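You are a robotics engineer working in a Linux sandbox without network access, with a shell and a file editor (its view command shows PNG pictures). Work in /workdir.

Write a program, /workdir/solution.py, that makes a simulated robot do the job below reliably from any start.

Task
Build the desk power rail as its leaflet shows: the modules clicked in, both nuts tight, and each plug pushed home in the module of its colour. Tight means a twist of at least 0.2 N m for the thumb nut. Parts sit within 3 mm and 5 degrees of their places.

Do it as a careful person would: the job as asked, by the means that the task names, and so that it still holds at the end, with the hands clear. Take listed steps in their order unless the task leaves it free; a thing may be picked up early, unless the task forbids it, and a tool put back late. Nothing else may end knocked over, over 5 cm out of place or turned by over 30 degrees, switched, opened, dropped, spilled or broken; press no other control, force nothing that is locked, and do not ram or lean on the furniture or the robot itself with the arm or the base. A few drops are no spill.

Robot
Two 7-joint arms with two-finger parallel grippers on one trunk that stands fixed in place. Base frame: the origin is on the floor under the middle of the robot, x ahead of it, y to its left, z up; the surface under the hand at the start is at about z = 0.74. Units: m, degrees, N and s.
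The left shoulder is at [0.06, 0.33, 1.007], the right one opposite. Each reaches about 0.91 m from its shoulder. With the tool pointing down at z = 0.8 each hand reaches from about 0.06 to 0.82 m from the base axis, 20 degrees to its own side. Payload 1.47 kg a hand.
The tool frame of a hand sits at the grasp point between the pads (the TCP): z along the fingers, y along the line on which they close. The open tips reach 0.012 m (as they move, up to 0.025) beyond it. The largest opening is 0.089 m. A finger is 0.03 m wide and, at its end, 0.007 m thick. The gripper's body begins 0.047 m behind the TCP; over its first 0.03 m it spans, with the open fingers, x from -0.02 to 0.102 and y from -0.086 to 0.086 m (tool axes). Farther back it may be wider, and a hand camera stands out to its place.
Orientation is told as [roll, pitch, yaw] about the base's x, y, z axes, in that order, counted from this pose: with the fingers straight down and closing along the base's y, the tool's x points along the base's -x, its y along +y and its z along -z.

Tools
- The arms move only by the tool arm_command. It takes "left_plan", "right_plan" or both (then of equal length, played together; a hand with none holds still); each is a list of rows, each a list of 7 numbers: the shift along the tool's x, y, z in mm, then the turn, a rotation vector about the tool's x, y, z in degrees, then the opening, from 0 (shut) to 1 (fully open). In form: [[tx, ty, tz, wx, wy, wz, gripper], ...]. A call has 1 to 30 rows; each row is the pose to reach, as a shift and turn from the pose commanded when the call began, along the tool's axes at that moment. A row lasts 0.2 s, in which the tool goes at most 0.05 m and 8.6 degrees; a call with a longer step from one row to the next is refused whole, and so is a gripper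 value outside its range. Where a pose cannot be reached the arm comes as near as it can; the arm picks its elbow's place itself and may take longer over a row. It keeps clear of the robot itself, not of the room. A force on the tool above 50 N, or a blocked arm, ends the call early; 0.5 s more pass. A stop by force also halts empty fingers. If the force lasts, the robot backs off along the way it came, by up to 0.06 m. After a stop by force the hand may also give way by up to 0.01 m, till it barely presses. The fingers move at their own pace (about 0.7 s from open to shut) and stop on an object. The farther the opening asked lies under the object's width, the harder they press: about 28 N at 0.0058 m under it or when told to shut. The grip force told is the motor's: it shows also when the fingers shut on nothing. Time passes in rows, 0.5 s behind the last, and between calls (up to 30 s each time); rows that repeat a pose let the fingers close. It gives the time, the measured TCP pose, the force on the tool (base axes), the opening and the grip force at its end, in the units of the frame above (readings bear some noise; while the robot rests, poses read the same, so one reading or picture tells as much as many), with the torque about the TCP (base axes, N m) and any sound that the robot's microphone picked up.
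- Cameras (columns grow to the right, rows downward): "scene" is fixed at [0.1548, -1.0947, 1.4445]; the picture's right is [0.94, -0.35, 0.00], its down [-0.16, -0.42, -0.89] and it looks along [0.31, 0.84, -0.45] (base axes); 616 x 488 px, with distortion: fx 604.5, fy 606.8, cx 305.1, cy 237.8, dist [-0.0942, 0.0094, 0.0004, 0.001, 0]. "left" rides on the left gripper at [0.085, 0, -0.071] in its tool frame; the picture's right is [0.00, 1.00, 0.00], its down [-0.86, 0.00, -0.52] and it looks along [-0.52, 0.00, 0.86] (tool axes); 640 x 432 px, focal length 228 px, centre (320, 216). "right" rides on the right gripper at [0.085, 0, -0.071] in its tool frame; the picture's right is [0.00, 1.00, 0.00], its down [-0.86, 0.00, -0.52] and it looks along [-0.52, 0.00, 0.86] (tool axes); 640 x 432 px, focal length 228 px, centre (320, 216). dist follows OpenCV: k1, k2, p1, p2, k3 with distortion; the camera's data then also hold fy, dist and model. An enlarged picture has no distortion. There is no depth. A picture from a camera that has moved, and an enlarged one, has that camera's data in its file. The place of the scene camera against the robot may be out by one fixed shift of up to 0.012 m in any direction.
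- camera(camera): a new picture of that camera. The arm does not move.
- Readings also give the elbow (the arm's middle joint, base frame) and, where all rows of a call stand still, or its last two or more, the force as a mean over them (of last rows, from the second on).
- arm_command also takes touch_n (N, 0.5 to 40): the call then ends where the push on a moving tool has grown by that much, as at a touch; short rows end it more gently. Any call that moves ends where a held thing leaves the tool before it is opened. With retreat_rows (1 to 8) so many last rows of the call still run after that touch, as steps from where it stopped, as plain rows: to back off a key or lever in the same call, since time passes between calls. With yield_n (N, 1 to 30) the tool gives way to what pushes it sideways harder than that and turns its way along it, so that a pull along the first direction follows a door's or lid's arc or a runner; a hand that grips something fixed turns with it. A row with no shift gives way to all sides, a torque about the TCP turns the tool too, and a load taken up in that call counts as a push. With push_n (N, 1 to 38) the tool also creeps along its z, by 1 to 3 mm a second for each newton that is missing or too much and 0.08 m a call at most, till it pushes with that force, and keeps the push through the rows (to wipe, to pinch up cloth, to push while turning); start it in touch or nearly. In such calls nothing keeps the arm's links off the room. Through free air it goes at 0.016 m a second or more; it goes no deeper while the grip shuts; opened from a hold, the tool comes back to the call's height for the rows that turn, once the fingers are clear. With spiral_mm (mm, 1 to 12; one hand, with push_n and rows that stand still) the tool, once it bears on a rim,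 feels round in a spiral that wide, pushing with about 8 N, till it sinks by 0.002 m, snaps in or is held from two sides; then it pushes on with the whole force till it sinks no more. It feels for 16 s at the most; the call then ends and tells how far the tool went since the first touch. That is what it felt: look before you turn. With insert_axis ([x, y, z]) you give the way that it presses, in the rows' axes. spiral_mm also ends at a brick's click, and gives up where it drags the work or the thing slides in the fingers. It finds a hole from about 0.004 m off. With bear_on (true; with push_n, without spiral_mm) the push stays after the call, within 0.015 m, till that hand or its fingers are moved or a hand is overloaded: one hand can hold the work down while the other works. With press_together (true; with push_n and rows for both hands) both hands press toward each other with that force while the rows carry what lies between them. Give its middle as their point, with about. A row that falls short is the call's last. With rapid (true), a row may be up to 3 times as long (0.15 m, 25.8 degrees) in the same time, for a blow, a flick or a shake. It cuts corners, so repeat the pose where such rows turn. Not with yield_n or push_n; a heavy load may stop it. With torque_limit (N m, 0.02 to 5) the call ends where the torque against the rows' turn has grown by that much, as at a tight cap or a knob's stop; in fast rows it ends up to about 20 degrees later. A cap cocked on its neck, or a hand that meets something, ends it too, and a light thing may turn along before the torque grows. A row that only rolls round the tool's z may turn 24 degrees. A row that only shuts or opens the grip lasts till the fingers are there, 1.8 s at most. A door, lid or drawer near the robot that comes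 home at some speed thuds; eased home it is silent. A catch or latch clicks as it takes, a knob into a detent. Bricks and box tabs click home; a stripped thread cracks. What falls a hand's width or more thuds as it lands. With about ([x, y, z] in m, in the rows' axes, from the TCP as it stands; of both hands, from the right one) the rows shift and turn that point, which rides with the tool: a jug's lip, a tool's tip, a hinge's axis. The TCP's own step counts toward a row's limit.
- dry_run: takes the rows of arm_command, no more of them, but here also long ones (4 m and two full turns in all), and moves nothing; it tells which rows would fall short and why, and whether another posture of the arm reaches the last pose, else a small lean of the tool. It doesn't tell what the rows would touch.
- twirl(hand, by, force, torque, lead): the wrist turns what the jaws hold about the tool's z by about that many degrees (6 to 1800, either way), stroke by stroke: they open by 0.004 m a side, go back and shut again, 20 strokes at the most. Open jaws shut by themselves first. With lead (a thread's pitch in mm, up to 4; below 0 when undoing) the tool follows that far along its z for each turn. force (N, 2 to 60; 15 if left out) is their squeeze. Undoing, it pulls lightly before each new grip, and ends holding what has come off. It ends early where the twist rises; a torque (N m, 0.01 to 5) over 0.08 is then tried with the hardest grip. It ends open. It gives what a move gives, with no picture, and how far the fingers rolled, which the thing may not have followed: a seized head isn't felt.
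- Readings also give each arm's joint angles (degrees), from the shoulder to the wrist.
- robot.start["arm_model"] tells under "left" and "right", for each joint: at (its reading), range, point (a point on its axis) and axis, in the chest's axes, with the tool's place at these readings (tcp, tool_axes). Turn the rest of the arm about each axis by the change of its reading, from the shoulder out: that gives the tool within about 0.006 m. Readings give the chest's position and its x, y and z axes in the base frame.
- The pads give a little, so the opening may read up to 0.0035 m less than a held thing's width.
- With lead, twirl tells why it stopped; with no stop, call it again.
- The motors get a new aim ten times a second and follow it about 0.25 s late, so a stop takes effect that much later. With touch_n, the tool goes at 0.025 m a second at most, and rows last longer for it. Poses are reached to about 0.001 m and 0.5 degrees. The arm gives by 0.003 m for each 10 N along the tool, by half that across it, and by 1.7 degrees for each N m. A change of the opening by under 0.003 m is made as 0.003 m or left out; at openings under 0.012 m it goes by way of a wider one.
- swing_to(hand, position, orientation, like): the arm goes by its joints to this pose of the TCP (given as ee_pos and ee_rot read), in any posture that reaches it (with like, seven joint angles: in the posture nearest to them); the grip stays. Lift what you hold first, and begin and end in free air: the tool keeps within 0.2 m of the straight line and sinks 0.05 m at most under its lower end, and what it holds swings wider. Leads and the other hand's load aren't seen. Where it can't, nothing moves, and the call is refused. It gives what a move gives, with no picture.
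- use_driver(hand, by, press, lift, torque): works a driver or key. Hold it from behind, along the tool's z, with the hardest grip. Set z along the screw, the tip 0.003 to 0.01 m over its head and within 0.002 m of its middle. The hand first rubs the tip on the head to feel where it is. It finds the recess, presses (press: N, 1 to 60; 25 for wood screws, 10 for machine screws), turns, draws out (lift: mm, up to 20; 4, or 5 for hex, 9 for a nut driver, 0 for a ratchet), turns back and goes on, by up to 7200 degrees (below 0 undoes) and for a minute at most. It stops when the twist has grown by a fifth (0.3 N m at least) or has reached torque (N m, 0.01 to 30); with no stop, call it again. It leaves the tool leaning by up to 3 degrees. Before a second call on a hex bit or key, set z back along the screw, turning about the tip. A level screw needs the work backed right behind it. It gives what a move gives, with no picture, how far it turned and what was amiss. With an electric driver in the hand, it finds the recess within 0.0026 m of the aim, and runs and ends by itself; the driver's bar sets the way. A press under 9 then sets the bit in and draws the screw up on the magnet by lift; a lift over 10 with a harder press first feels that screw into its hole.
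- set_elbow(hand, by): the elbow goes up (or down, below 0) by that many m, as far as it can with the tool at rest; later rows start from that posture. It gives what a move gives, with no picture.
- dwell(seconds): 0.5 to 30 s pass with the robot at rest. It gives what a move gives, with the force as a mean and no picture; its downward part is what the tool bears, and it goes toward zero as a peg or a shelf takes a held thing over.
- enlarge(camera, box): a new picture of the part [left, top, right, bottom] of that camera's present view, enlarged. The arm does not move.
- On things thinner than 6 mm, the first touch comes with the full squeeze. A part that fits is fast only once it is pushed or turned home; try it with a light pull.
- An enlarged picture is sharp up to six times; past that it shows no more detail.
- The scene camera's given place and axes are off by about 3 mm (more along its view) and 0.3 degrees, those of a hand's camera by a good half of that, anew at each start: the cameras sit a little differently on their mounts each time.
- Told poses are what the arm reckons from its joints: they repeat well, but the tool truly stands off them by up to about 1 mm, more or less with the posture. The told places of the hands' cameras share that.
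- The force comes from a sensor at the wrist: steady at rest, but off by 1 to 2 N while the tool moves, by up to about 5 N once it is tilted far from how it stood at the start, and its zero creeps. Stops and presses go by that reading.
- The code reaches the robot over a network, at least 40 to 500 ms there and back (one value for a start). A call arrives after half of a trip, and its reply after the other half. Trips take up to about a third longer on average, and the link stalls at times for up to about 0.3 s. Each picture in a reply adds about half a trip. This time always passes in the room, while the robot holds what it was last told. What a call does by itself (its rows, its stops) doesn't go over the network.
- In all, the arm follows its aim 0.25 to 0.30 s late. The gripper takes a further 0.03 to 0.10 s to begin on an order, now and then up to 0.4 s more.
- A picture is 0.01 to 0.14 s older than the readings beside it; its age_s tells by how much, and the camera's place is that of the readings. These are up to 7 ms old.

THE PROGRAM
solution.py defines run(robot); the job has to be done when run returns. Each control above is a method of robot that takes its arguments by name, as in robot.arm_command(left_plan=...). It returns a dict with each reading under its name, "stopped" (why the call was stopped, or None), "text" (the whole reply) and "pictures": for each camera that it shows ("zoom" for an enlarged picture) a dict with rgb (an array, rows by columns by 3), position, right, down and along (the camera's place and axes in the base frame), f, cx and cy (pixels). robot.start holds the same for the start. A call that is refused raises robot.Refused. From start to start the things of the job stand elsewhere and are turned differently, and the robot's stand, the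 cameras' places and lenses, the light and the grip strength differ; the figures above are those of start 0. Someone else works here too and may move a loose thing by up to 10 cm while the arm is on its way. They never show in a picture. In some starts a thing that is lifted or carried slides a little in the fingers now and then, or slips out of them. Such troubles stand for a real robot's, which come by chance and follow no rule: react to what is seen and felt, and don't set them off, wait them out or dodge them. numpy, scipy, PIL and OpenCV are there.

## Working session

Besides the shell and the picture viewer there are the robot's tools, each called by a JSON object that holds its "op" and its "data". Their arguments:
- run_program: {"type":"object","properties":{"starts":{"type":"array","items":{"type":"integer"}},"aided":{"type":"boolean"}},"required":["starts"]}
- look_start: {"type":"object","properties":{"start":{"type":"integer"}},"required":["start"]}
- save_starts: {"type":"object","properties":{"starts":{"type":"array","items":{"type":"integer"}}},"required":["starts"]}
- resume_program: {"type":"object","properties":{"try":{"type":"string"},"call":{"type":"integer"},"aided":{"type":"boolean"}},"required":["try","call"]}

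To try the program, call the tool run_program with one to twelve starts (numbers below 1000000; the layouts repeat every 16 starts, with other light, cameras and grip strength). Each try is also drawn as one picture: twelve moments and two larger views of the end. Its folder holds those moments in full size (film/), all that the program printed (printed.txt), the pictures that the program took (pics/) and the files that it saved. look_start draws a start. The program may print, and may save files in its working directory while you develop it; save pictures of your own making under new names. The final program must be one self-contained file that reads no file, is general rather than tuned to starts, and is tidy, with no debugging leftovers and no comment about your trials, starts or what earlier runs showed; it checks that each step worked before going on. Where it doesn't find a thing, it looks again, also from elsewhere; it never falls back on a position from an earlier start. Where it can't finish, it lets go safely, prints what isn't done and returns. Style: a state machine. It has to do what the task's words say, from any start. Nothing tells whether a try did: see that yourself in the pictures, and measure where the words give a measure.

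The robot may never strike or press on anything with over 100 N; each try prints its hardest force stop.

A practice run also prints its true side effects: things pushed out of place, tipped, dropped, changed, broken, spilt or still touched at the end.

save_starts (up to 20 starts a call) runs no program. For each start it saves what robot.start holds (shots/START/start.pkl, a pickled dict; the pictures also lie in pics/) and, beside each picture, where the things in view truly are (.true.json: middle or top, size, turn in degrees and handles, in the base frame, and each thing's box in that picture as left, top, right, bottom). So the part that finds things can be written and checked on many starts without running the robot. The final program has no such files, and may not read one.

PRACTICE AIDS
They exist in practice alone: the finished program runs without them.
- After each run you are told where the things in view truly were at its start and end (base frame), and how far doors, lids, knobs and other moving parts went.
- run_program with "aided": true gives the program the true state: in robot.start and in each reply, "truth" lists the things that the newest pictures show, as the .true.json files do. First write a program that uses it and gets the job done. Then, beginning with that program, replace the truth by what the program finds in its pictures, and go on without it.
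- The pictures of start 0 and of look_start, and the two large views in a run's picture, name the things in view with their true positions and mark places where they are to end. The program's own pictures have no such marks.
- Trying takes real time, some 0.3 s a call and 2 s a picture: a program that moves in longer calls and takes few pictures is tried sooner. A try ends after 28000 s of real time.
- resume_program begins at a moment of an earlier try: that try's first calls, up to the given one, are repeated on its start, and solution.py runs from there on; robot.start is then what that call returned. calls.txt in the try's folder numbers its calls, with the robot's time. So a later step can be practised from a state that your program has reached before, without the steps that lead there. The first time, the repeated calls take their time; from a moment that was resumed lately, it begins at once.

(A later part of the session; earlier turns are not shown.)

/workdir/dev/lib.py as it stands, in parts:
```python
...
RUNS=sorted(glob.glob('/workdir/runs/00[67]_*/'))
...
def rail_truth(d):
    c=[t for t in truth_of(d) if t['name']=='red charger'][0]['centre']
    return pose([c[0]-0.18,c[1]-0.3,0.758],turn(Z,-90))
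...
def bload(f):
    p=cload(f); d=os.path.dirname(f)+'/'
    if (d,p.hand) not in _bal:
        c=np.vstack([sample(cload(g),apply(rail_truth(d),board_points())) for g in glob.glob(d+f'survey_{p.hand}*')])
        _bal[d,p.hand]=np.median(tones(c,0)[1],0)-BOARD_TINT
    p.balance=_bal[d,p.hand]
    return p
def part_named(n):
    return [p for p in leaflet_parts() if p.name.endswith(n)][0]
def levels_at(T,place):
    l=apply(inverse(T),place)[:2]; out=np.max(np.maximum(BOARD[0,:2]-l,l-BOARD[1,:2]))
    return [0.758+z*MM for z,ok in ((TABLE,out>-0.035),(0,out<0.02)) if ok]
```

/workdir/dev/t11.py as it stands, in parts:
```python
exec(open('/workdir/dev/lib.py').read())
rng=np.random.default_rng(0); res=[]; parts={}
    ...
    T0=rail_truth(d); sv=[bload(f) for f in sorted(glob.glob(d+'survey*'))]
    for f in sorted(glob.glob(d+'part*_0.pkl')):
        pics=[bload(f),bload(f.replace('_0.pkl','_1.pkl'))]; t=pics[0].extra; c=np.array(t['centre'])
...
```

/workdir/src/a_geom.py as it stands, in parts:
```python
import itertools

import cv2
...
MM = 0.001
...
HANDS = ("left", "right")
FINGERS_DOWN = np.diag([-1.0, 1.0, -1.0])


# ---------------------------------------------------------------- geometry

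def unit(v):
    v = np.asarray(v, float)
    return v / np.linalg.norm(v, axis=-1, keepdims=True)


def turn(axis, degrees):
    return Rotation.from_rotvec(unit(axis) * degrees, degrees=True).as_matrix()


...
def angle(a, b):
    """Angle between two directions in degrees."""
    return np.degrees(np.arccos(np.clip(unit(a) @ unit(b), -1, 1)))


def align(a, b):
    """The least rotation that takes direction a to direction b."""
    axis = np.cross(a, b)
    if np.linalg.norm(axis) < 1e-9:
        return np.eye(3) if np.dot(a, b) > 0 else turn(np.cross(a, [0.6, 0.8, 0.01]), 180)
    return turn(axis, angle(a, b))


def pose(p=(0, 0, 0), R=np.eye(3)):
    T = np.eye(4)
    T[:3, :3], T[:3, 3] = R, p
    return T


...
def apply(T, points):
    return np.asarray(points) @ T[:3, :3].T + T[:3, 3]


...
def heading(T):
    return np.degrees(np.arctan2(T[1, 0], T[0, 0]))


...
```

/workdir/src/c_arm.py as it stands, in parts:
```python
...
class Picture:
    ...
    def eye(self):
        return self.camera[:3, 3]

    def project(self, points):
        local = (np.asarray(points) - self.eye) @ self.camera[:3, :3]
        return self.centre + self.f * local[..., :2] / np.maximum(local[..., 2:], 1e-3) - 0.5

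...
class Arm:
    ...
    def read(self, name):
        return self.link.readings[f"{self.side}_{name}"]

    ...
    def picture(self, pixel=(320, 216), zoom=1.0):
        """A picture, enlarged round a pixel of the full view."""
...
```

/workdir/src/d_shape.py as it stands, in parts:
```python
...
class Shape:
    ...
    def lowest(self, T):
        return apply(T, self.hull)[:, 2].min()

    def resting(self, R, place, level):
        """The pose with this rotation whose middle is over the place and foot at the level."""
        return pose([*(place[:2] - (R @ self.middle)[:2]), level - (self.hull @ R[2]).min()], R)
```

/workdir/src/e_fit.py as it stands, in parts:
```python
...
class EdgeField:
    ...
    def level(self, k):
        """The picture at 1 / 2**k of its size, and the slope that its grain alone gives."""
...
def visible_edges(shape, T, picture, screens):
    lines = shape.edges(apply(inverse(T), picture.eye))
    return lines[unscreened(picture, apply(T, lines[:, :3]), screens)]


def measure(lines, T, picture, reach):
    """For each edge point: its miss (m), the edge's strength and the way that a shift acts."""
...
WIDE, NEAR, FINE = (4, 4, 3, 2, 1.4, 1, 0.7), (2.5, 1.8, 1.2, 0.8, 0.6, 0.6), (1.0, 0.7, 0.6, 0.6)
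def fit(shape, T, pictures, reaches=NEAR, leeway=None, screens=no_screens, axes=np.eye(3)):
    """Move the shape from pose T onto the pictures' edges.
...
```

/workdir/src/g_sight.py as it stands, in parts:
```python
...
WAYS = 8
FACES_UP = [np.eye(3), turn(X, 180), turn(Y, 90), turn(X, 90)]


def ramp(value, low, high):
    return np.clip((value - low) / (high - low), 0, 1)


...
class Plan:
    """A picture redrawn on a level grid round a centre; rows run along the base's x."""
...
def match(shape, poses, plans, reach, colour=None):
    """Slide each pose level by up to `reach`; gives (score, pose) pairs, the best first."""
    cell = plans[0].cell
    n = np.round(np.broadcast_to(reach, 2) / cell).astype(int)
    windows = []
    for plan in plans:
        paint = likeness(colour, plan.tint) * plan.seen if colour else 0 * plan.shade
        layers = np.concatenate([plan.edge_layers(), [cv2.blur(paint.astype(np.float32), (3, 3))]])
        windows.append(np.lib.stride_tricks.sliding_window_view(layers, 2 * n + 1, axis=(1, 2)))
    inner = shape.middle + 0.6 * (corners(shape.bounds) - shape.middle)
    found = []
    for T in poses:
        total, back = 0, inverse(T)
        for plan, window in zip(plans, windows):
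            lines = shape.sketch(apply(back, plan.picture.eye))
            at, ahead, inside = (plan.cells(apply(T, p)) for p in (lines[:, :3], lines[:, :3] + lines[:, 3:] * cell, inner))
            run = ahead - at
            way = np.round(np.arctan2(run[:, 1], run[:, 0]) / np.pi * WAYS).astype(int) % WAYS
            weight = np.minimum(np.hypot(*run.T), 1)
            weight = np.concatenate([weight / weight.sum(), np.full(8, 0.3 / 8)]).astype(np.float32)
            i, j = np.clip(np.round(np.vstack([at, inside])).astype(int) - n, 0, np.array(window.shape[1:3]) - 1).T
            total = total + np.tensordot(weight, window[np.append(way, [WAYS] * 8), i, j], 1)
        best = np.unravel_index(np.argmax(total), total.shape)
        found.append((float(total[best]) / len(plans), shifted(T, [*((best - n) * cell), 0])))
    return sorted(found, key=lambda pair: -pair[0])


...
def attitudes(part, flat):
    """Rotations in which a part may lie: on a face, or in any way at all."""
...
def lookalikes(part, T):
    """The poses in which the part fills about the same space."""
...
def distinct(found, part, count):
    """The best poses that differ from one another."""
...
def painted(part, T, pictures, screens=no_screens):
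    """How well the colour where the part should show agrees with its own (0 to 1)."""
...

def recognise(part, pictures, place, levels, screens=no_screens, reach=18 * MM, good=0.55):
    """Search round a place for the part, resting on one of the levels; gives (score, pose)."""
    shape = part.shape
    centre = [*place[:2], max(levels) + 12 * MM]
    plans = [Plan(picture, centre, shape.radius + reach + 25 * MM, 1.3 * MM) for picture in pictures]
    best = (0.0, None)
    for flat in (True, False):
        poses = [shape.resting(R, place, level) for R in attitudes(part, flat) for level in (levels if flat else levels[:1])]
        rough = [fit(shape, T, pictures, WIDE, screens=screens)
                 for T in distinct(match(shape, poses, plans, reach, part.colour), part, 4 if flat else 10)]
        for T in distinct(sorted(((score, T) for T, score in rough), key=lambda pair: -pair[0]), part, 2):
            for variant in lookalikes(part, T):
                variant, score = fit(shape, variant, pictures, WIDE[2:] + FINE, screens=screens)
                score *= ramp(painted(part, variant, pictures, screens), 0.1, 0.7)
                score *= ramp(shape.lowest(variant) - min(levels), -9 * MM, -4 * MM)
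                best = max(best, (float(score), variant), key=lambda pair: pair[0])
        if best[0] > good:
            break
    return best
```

View /workdir/view/a.png

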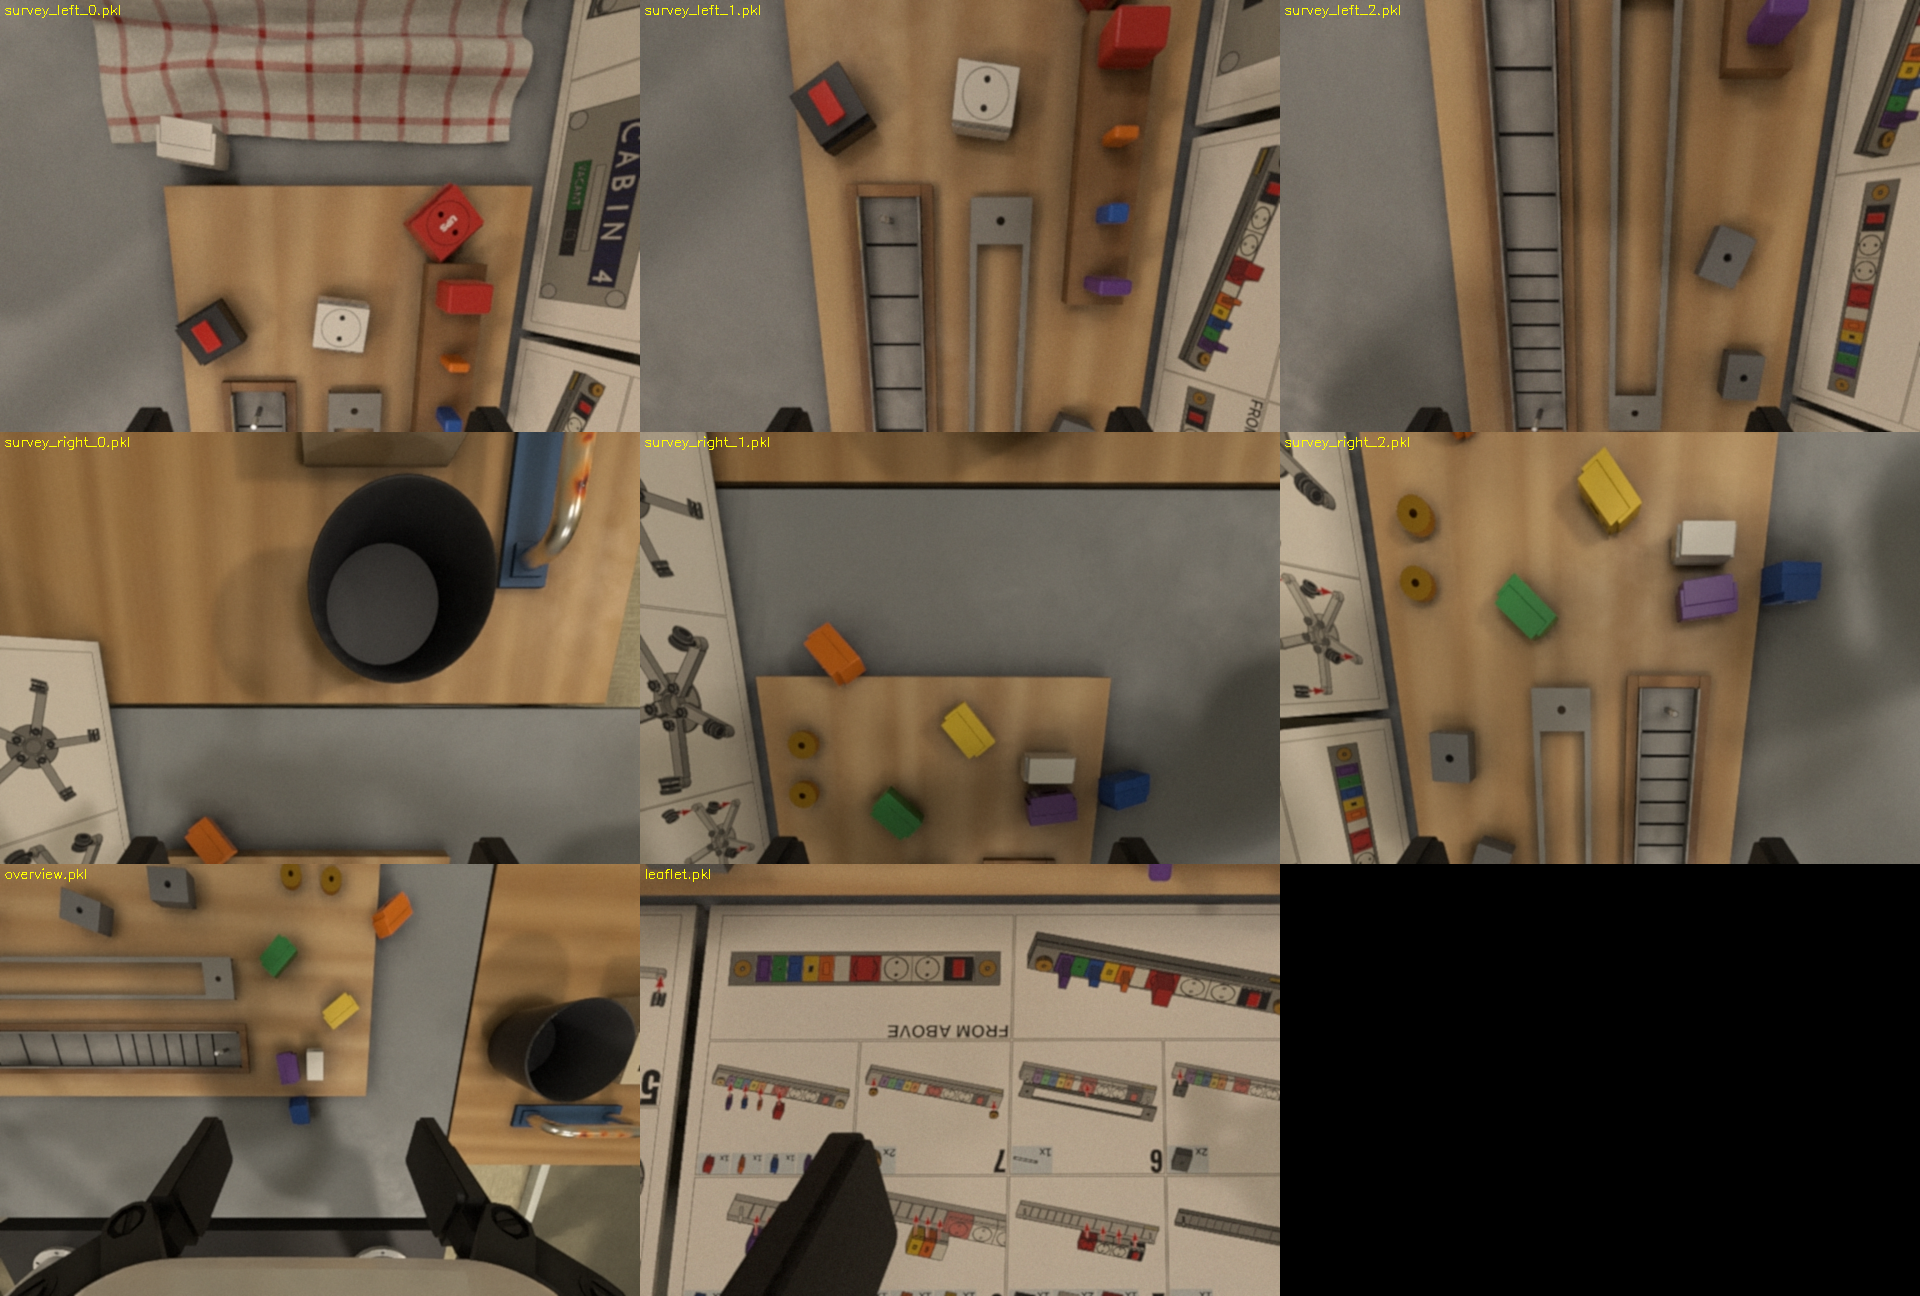

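View /workdir/view/b.png

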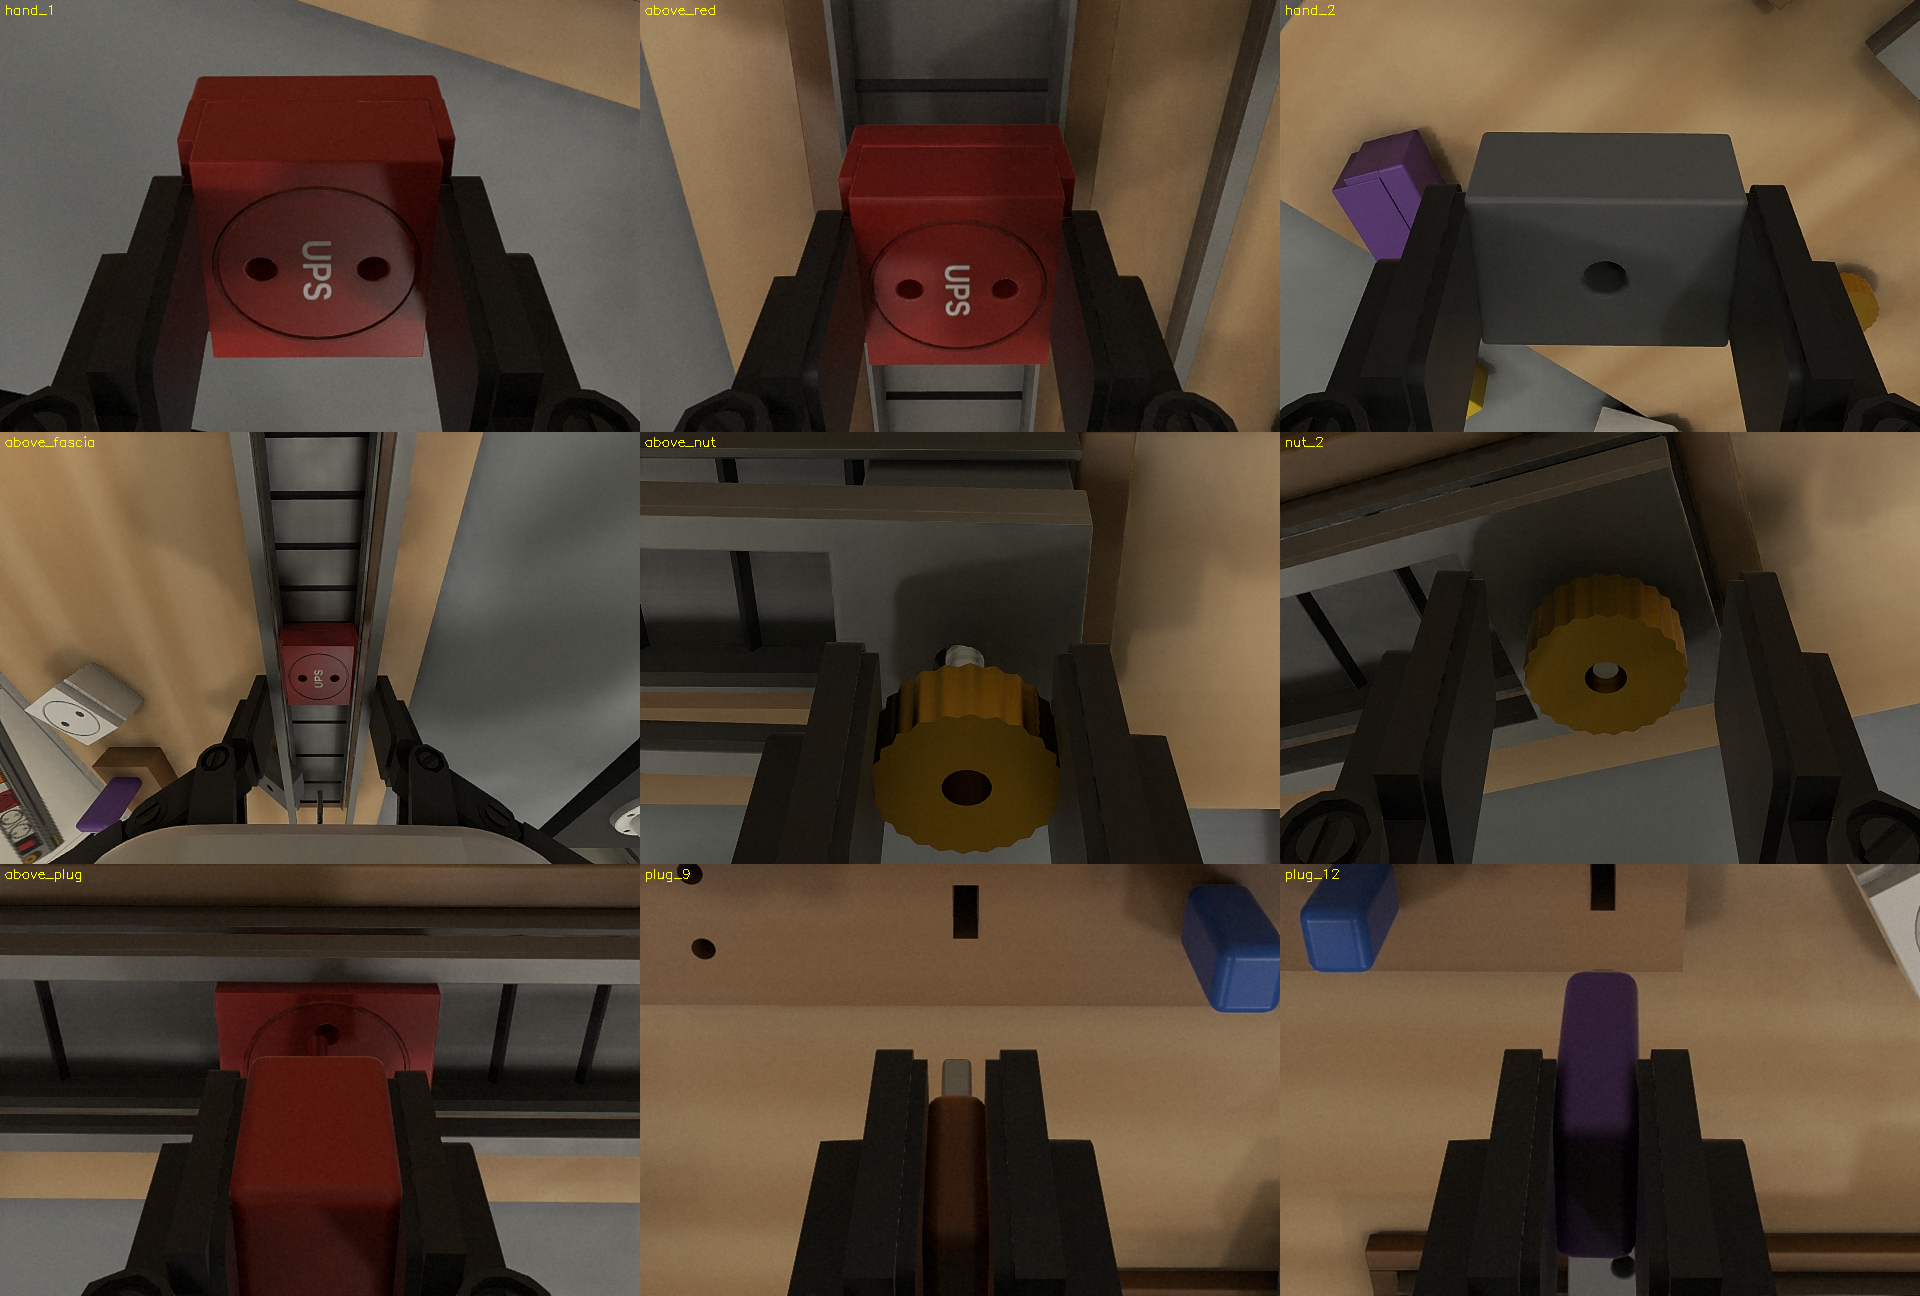

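```bash
cd /workdir; python3 - <<'E'
import re
s=open('src/g_sight.py').read()
i=s.index('def recognise(')
s=s[:i]+'''def lying_flat(shape, T, levels):
    """The nearest pose in which the shape lies on one of its faces on one of the levels."""
    R = T[:3, :3]
    ups = [R[:, 2], unit(Z - R[2, 2] * R[:, 2] + 1e-9)] if shape is NUT else R.T
    up = max(ups, key=lambda axis: abs(axis[2]))
    R, middle = align(up * np.sign(up[2]), Z) @ R, apply(T, shape.middle)
    return min((shape.resting(R, middle, level) for level in levels),
               key=lambda flat: abs(apply(flat, shape.middle)[2] - middle[2]))


def settle(part, T, pictures, levels, screens):
    """Fit a part freely and as lying flat, which wins unless it fits worse; gives (score, pose)."""
    shape = part.shape
    flat, flat_score = fit(shape, lying_flat(shape, T, levels), pictures, WIDE[2:] + FINE, LYING, screens)
    T, score = fit(shape, T, pictures, WIDE[2:] + FINE, screens=screens)
    score, T = max((flat_score, flat), (0.9 * score, T), key=first)
    score *= ramp(painted(part, T, pictures, screens), 0.1, 0.7)
    return float(score * ramp(shape.lowest(T) - min(levels), -9 * MM, -4 * MM)), T


def recognise(part, pictures, place, levels, screens=no_screens, reach=18 * MM, good=0.55):
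    """Search round a place for the part, resting on one of the levels; gives (score, pose)."""
    shape = part.shape
    centre = [*place[:2], np.mean(levels) + 12 * MM]
    plans = [Plan(picture, centre, shape.radius + reach + 25 * MM, 1.3 * MM) for picture in pictures]
    best = (0.0, None)
    for flat in (True, False):
        poses = [shape.resting(R, place, level) for R in attitudes(part, flat) for level in (levels if flat else levels[:1])]
        rough = [fit(shape, T, pictures, WIDE, screens=screens)[::-1]
                 for T in distinct(match(shape, poses, plans, reach, part.colour), part, 5 if flat else 10)]
        for T in distinct(sorted(rough, key=first, reverse=True), part, 2):
            best = max(best, *(settle(part, variant, pictures, levels, screens) for variant in lookalikes(part, T)), key=first)
        if best[0] > good:
            break
    return best


def top_face(part, T, picture, x, y):
    """The brightness over a patch (mm) of a module's top, scaled to the patch's median."""
    steps = np.meshgrid(np.arange(*x, 0.25), np.arange(*y, 0.25)[::-1], MODULE_HEIGHT)
    pixels = picture.project(apply(T, np.stack(steps, axis=-1)[:, :, 0] * MM)).astype(np.float32)
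    patch = cv2.remap(picture.field.level(0)[0], pixels, None, cv2.INTER_LINEAR).mean(axis=2)
    return patch / (np.median(patch) + 1) - 1


def label_evidence(part, T, picture):
    """How much the module's label looks as it should in this pose."""
    if part.label == "end":
        return float(np.abs(top_face(part, T, picture, (-7, 7), (-16.5, -11.5))).mean())
    word = np.zeros((60, 120), np.uint8)
    cv2.putText(word, "UPS", (5, 45), cv2.FONT_HERSHEY_SIMPLEX, 1.5, 255, 6)
    x, y, width, height = cv2.boundingRect(word)
    word = cv2.resize(word[y:y + height, x:x + width].astype(np.float32), (54, 22), interpolation=cv2.INTER_AREA)
    patch = top_face(part, T, picture, (-9, 9), (-4.5, 4.5))
    return float(cv2.matchTemplate(patch, cv2.GaussianBlur(word, (0, 0), 1.0), cv2.TM_CCOEFF_NORMED).max())


def right_way_round(part, T, pictures):
    """Of the two poses half a turn apart, the one that has the label right; None if it is not seen."""
    facing = [p for p in pictures if angle(T[:3, 2], p.eye - T[:3, 3]) < 55]
    if not facing:
        return None
    return max((T, T @ HALF_TURN), key=lambda way: sum(label_evidence(part, way, p) for p in facing))
'''
s=s.replace('''FACES_UP = [np.eye(3), turn(X, 180), turn(Y, 90), turn(X, 90)]
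''','''FACES_UP = [np.eye(3), turn(X, 180), turn(Y, 90), turn(X, 90)]
LYING = (20, 20, 0.7, 0.5, 0.5, 40)
''').replace("return sorted(found, key=lambda pair: -pair[0])","return sorted(found, key=first, reverse=True)")
open('src/g_sight.py','w').write(s)
s=open('src/a_geom.py').read()
s=s.replace('''FINGERS_DOWN = np.diag([-1.0, 1.0, -1.0])
''','''FINGERS_DOWN = np.diag([-1.0, 1.0, -1.0])
HALF_TURN = np.diag([-1.0, -1.0, 1.0, 1.0])
first = operator.itemgetter(0)
''').replace("import itertools\n","import enum\nimport itertools\nimport operator\n")
open('src/a_geom.py','w').write(s)
E
export OMP_NUM_THREADS=1 OPENBLAS_NUM_THREADS=1; (python3 dev/t11.py close > /tmp/c.txt &  python3 dev/t11.py survey > /tmp/s.txt; wait); cat /tmp/c.txt; cat /tmp/s.txt | cut -c1-170
```

```text
BAD 006_start0/part_right6_0.pkl end block 2 score 0.61 [-0.7 -1.6 -2.5] tilt 1/0 paint 0.97 0.2s
BAD 007_start18/part_left8_0.pkl end block 2 score 0.58 [-0.7  0.1 -0.3] tilt 180/0 paint 0.96 0.2s
BAD 07_start21/part_right7_0.pkl end block 2 score 0.53 [-1.1 -0.  -0.2] tilt 180/0 paint 0.96 0.8s
BAD 07_start25/part_right5_0.pkl end block 2 score 0.64 [-1.4  0.5 -0.2] tilt 180/0 paint 0.96 0.2s
BAD 07_start25/part_right7_0.pkl end block 2 score 0.67 [-1.3  0.4 -0.3] tilt 180/0 paint 0.97 0.2s
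BAD 07_start28/part_right7_0.pkl end block 2 score 0.62 [-0.2  0.6 -0. ] tilt 180/0 paint 0.98 0.2s
99 bad 6.0 score pct [0.4546 0.5335 0.591  0.6415 0.6898] time 0.3234269209582396 1.2232162952423096
BAD 006_start0/part_left15_0.pkl white socket module 1 score 0.70 [-0.9 -1.8 -0. ] tilt 180/0 paint 1.00 0.2s
BAD 06_start0/part_right14_0.pkl blank module 2 score 0.54 [-0.2  0.3 -3.6] tilt 78/77 paint 1.00 0.8s
BAD 006_start0/part_right7_0.pkl end block 2 score 0.64 [-0.5  0.2 -0. ] tilt 180/0 paint 0.96 0.2s
BAD 07_start18/part_left11_0.pkl red socket module 1 score 0.61 [ 8.8  0.9 -1.9] tilt 111/39 paint 1.00 0.7s
BAD 07_start18/part_left12_0.pkl white socket module 1 score 0.73 [-0.4 -0.1 -0. ] tilt 180/0 paint 1.00 0.2s
BAD 07_start18/part_left13_0.pkl switch module 1 score 0.61 [-2.7  0.7 -8.2] tilt 173/0 paint 0.97 0.2s
BAD 007_start18/part_left8_0.pkl end block 2 score 0.56 [-1.3 -0.5  0. ] tilt 180/0 paint 1.00 0.2s
BAD 7_start18/part_right10_0.pkl thumb nut 1 score 0.53 [ 3.4 -0.8  8.1] tilt 29/180 paint 1.00 0.3s
BAD 07_start21/part_left14_0.pkl red socket module 1 score 0.56 [ 5.1 -0.4 -9. ] tilt 165/0 paint 1.00 0.2s
BAD 007_start21/part_left9_0.pkl end block 1 score 0.56 [ 0.8 -2.1 -2.2] tilt 2/0 paint 0.98 0.1s
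low 7_start21/part_right11_0.pkl network module 2 score 0.36 [-2.   1.2 -0.8] tilt 91/91 paint 1.00 0.7s
BAD 7_start21/part_right15_0.pkl usb module 1 score 0.52 [-2.2  1.6  1.8] tilt 74/72 paint 1.00 0.5s
BAD 07_start21/part_right7_0.pkl end block 2 score 0.35 [-1.2 -0.3  3.3] tilt 8/0 paint 1.00 0.7s
low 07_start21/part_right9_0.pkl video module 2 score 0.38 [-1.   0.8  0. ] tilt 90/90 paint 1.00 0.7s
BAD 07_start25/part_left11_0.pkl switch module 2 score 0.59 [ 0.2 -0.9 -0.4] tilt 180/0 paint 0.99 0.3s
BAD 07_start25/part_left13_0.pkl red socket module 1 score 0.71 [ 0.5  0.6 -0.1] tilt 180/0 paint 0.88 0.2s
BAD 07_start25/part_left15_0.pkl white socket module 2 score 0.51 [-0.7 -0.1 -3. ] tilt 27/27 paint 0.97 1.0s
BAD 7_start25/part_right12_0.pkl thumb nut 2 score 0.59 [-2.3  1.8  0.4] tilt 0/0 paint 1.00 0.1s
BAD 7_start25/part_right14_0.pkl network module 2 score 0.49 [-2.1  2.4 -0.1] tilt 90/90 paint 1.00 0.8s
BAD 7_start25/part_right15_0.pkl usb module 1 score 0.52 [-2.9  2.8 -4.2] tilt 90/90 paint 1.00 0.5s
low 07_start25/part_right5_0.pkl end block 2 score 0.34 [ 0.3  0.7 -0. ] tilt 0/0 paint 1.00 0.7s
BAD 07_start25/part_right7_0.pkl end block 2 score 0.56 [-2.2  1.7 -0.2] tilt 180/0 paint 0.99 0.1s
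BAD 07_start25/part_right8_0.pkl thumb nut 1 score 0.56 [-2.9  1.9  0.5] tilt 0/0 paint 1.00 0.1s
BAD 7_start26/part_right11_0.pkl audio module 1 score 0.56 [-4.  -2.4 -9. ] tilt 86/90 paint 1.00 0.1s
BAD 07_start26/part_right6_0.pkl end block 1 score 0.44 [ 2.1  1.1 -3.5] tilt 177/0 paint 1.00 0.4s
BAD 07_start28/part_left11_0.pkl white socket module 1 score 0.65 [-0.5  0.3  0.7] tilt 175/0 paint 1.00 0.1s
BAD 07_start28/part_left12_0.pkl switch module 1 score 0.41 [-1.1  0.5 -2.9] tilt 25/26 paint 0.66 0.6s
BAD 07_start28/part_left14_0.pkl white socket module 2 score 0.44 [ 1.2  0.4 -0. ] tilt 180/0 paint 1.00 0.9s
BAD 07_start28/part_right7_0.pkl end block 1 score 0.61 [-1.   0.9  0. ] tilt 180/0 paint 1.00 0.1s
BAD 07_start30/part_left15_0.pkl white socket module 2 score 0.49 [-0.6  1.2 -4.7] tilt 176/0 paint 1.00 1.0s
BAD 7_start30/part_right10_0.pkl usb module 1 score 0.67 [-0.6 -1.   2.8] tilt 82/90 paint 1.00 0.1s
BAD 07_start30/part_right7_0.pkl end block 2 score 0.62 [-0.2  0.6 -0.1] tilt 180/0 paint 0.99 0.1s
99 bad 29.0 score pct [0.3409 0.4159 0.4944 0.5505 0.6046] time 0.473618993855486 1.115539312362671
```

```bash
cd /workdir; cat > dev/t12.py <<'E'
exec(open('/workdir/dev/lib.py').read())
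rng=np.random.default_rng(0); parts={}; out=[]
def evidence(shape,T,pics):
    e=[]
    for p in pics:
        l=visible_edges(shape,T,p,no_screens); m,s,w,ln=measure(l,T,p,0.8*MM)
        e.append(((s*np.exp(-(m/0.5/MM)**2))@ln,ln.sum()))
    return np.sum(e,0)
for d in RUNS:
    T0=rail_truth(d)
    for f in sorted(glob.glob(d+'part*_0.pkl')):
        pics=[bload(f),bload(f.replace('_0.pkl','_1.pkl'))]; t=pics[0].extra; c=np.array(t['centre'])
        if 'block' in t['name']: continue
        part=parts.setdefault(t['name'],part_named(t['name'])); lv=levels_at(T0,c)
        s,T=recognise(part,pics,c,lv)
        r=[]
        for V in lookalikes(part,T)[1:]:
            s2,V=settle(part,V,pics,lv,no_screens)
            if angle(V[:3,2],T[:3,2])<20 and (part.kind=='nut' or abs(V[:3,0]@T[:3,0])>0.9): continue
            e=evidence(part.shape,V,pics); r.append((s2,e[0]-0.3*e[1]))
        e=evidence(part.shape,T,pics); r=np.max(r,0) if r else (0,0)
        lab=''
        if part.label:
            fac=[p for p in pics if angle(T[:3,2],p.eye-T[:3,3])<55]
            if fac:
                ev=[np.mean([label_evidence(part,W,p) for p in fac]) for W in (T,T@HALF_TURN)]; W=right_way_round(part,T,pics)
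                lab='label %.3f %.3f dyaw %.0f n%d'%(max(ev),min(ev),(heading(W)-t['yaw']+180)%360-180,len(fac))
        print('%-22s %-20s tilt %3d  share %.2f/%.2f = %.2f   evid %.0f/%.0f = %.2f'%(f[-26:-6],t['name'],t['tilt'],r[0],s,r[0]/s,r[1],e[0]-0.3*e[1],r[1]/(e[0]-0.3*e[1])),lab)
        out.append((f,T))
pickle.dump(out,open('/tmp/closeposes.pkl','wb'))
E
export OMP_NUM_THREADS=1 OPENBLAS_NUM_THREADS=1; python3 dev/t12.py > /tmp/o.txt; sort -t= -k2 -r /tmp/o.txt | head -28; echo; grep label /tmp/o.txt
```

```text
_start26/part_left12   red socket module    tilt   0  share 0.51/0.58 = 0.88   evid 74/162 = 0.46 label 0.821 0.245 dyaw -1 n2
start18/part_right10   thumb nut            tilt 180  share 0.39/0.46 = 0.85   evid 18/48 = 0.39 
6_start0/part_left12   red socket module    tilt   0  share 0.54/0.66 = 0.82   evid 98/173 = 0.56 label 0.799 0.242 dyaw 0 n2
_start30/part_left12   switch module        tilt 180  share 0.57/0.70 = 0.82   evid 86/104 = 0.83 
_start25/part_left11   switch module        tilt   0  share 0.55/0.69 = 0.79   evid 73/184 = 0.39 
start25/part_right13   audio module         tilt   0  share 0.47/0.60 = 0.79   evid 47/69 = 0.68 label 0.257 0.013 dyaw 0 n2
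_start18/part_left12   white socket module  tilt   0  share 0.57/0.73 = 0.78   evid 79/215 = 0.37 
_start18/part_left13   switch module        tilt   0  share 0.50/0.64 = 0.78   evid 78/159 = 0.49 
6_start0/part_left14   switch module        tilt   0  share 0.49/0.64 = 0.77   evid 67/170 = 0.39 
6_start0/part_left15   white socket module  tilt   0  share 0.50/0.68 = 0.73   evid 60/158 = 0.38 
_start30/part_left14   white socket module  tilt   0  share 0.47/0.66 = 0.71   evid 63/206 = 0.31 
_start28/part_right8   network module       tilt  90  share 0.50/0.72 = 0.70   evid 66/130 = 0.50 
start28/part_right15   blank module         tilt 180  share 0.47/0.68 = 0.70   evid 52/93 = 0.55 
_start25/part_left14   white socket module  tilt   0  share 0.46/0.67 = 0.69   evid 61/208 = 0.29 
_start28/part_left15   red socket module    tilt   0  share 0.44/0.64 = 0.69   evid 53/167 = 0.32 label 0.810 0.246 dyaw -0 n2
_start18/part_left15   white socket module  tilt   0  share 0.40/0.59 = 0.68   evid 59/176 = 0.33 
_start28/part_left11   white socket module  tilt   0  share 0.49/0.72 = 0.68   evid 56/170 = 0.33 
_start28/part_left12   switch module        tilt  26  share 0.38/0.57 = 0.68   evid 49/157 = 0.31 
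start30/part_right13   blank module         tilt  90  share 0.50/0.75 = 0.67   evid 60/129 = 0.47 
_start25/part_left13   red socket module    tilt   0  share 0.50/0.74 = 0.67   evid 58/176 = 0.33 label 0.816 0.238 dyaw 1 n2
_start18/part_left10   audio module         tilt  90  share 0.44/0.65 = 0.67   evid 52/89 = 0.58 
_start21/part_left12   white socket module  tilt   0  share 0.46/0.69 = 0.66   evid 55/162 = 0.34 
_start26/part_left14   white socket module  tilt  35  share 0.38/0.58 = 0.66   evid 54/183 = 0.29 
start30/part_right12   network module       tilt  90  share 0.50/0.76 = 0.66   evid 47/106 = 0.45 
start25/part_right15   usb module           tilt  90  share 0.43/0.66 = 0.65   evid 56/124 = 0.45 
_start26/part_left15   white socket module  tilt   0  share 0.43/0.67 = 0.65   evid 52/204 = 0.26 
_start21/part_left11   switch module        tilt   0  share 0.37/0.57 = 0.65   evid 51/139 = 0.36 
_start18/part_right9   phone module         tilt  90  share 0.49/0.76 = 0.65   evid 45/107 = 0.42 

6_start0/part_left12   red socket module    tilt   0  share 0.54/0.66 = 0.82   evid 98/173 = 0.56 label 0.799 0.242 dyaw 0 n2
_start18/part_left11   red socket module    tilt  39  share 0.29/0.51 = 0.57   evid 28/158 = 0.18 label 0.813 0.216 dyaw 0 n2
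_start21/part_left14   red socket module    tilt   0  share 0.37/0.63 = 0.58   evid 31/179 = 0.17 label 0.837 0.251 dyaw 0 n2
_start25/part_left13   red socket module    tilt   0  share 0.50/0.74 = 0.67   evid 58/176 = 0.33 label 0.816 0.238 dyaw 1 n2
start25/part_right13   audio module         tilt   0  share 0.47/0.60 = 0.79   evid 47/69 = 0.68 label 0.257 0.013 dyaw 0 n2
_start26/part_left12   red socket module    tilt   0  share 0.51/0.58 = 0.88   evid 74/162 = 0.46 label 0.821 0.245 dyaw -1 n2
_start28/part_left15   red socket module    tilt   0  share 0.44/0.64 = 0.69   evid 53/167 = 0.32 label 0.810 0.246 dyaw -0 n2
_start30/part_left11   red socket module    tilt  31  share 0.34/0.56 = 0.60   evid 38/173 = 0.22 label 0.830 0.210 dyaw -0 n2
start30/part_right15   audio module         tilt   0  share 0.37/0.64 = 0.57   evid 26/112 = 0.23 label 0.296 0.015 dyaw -0 n2
```

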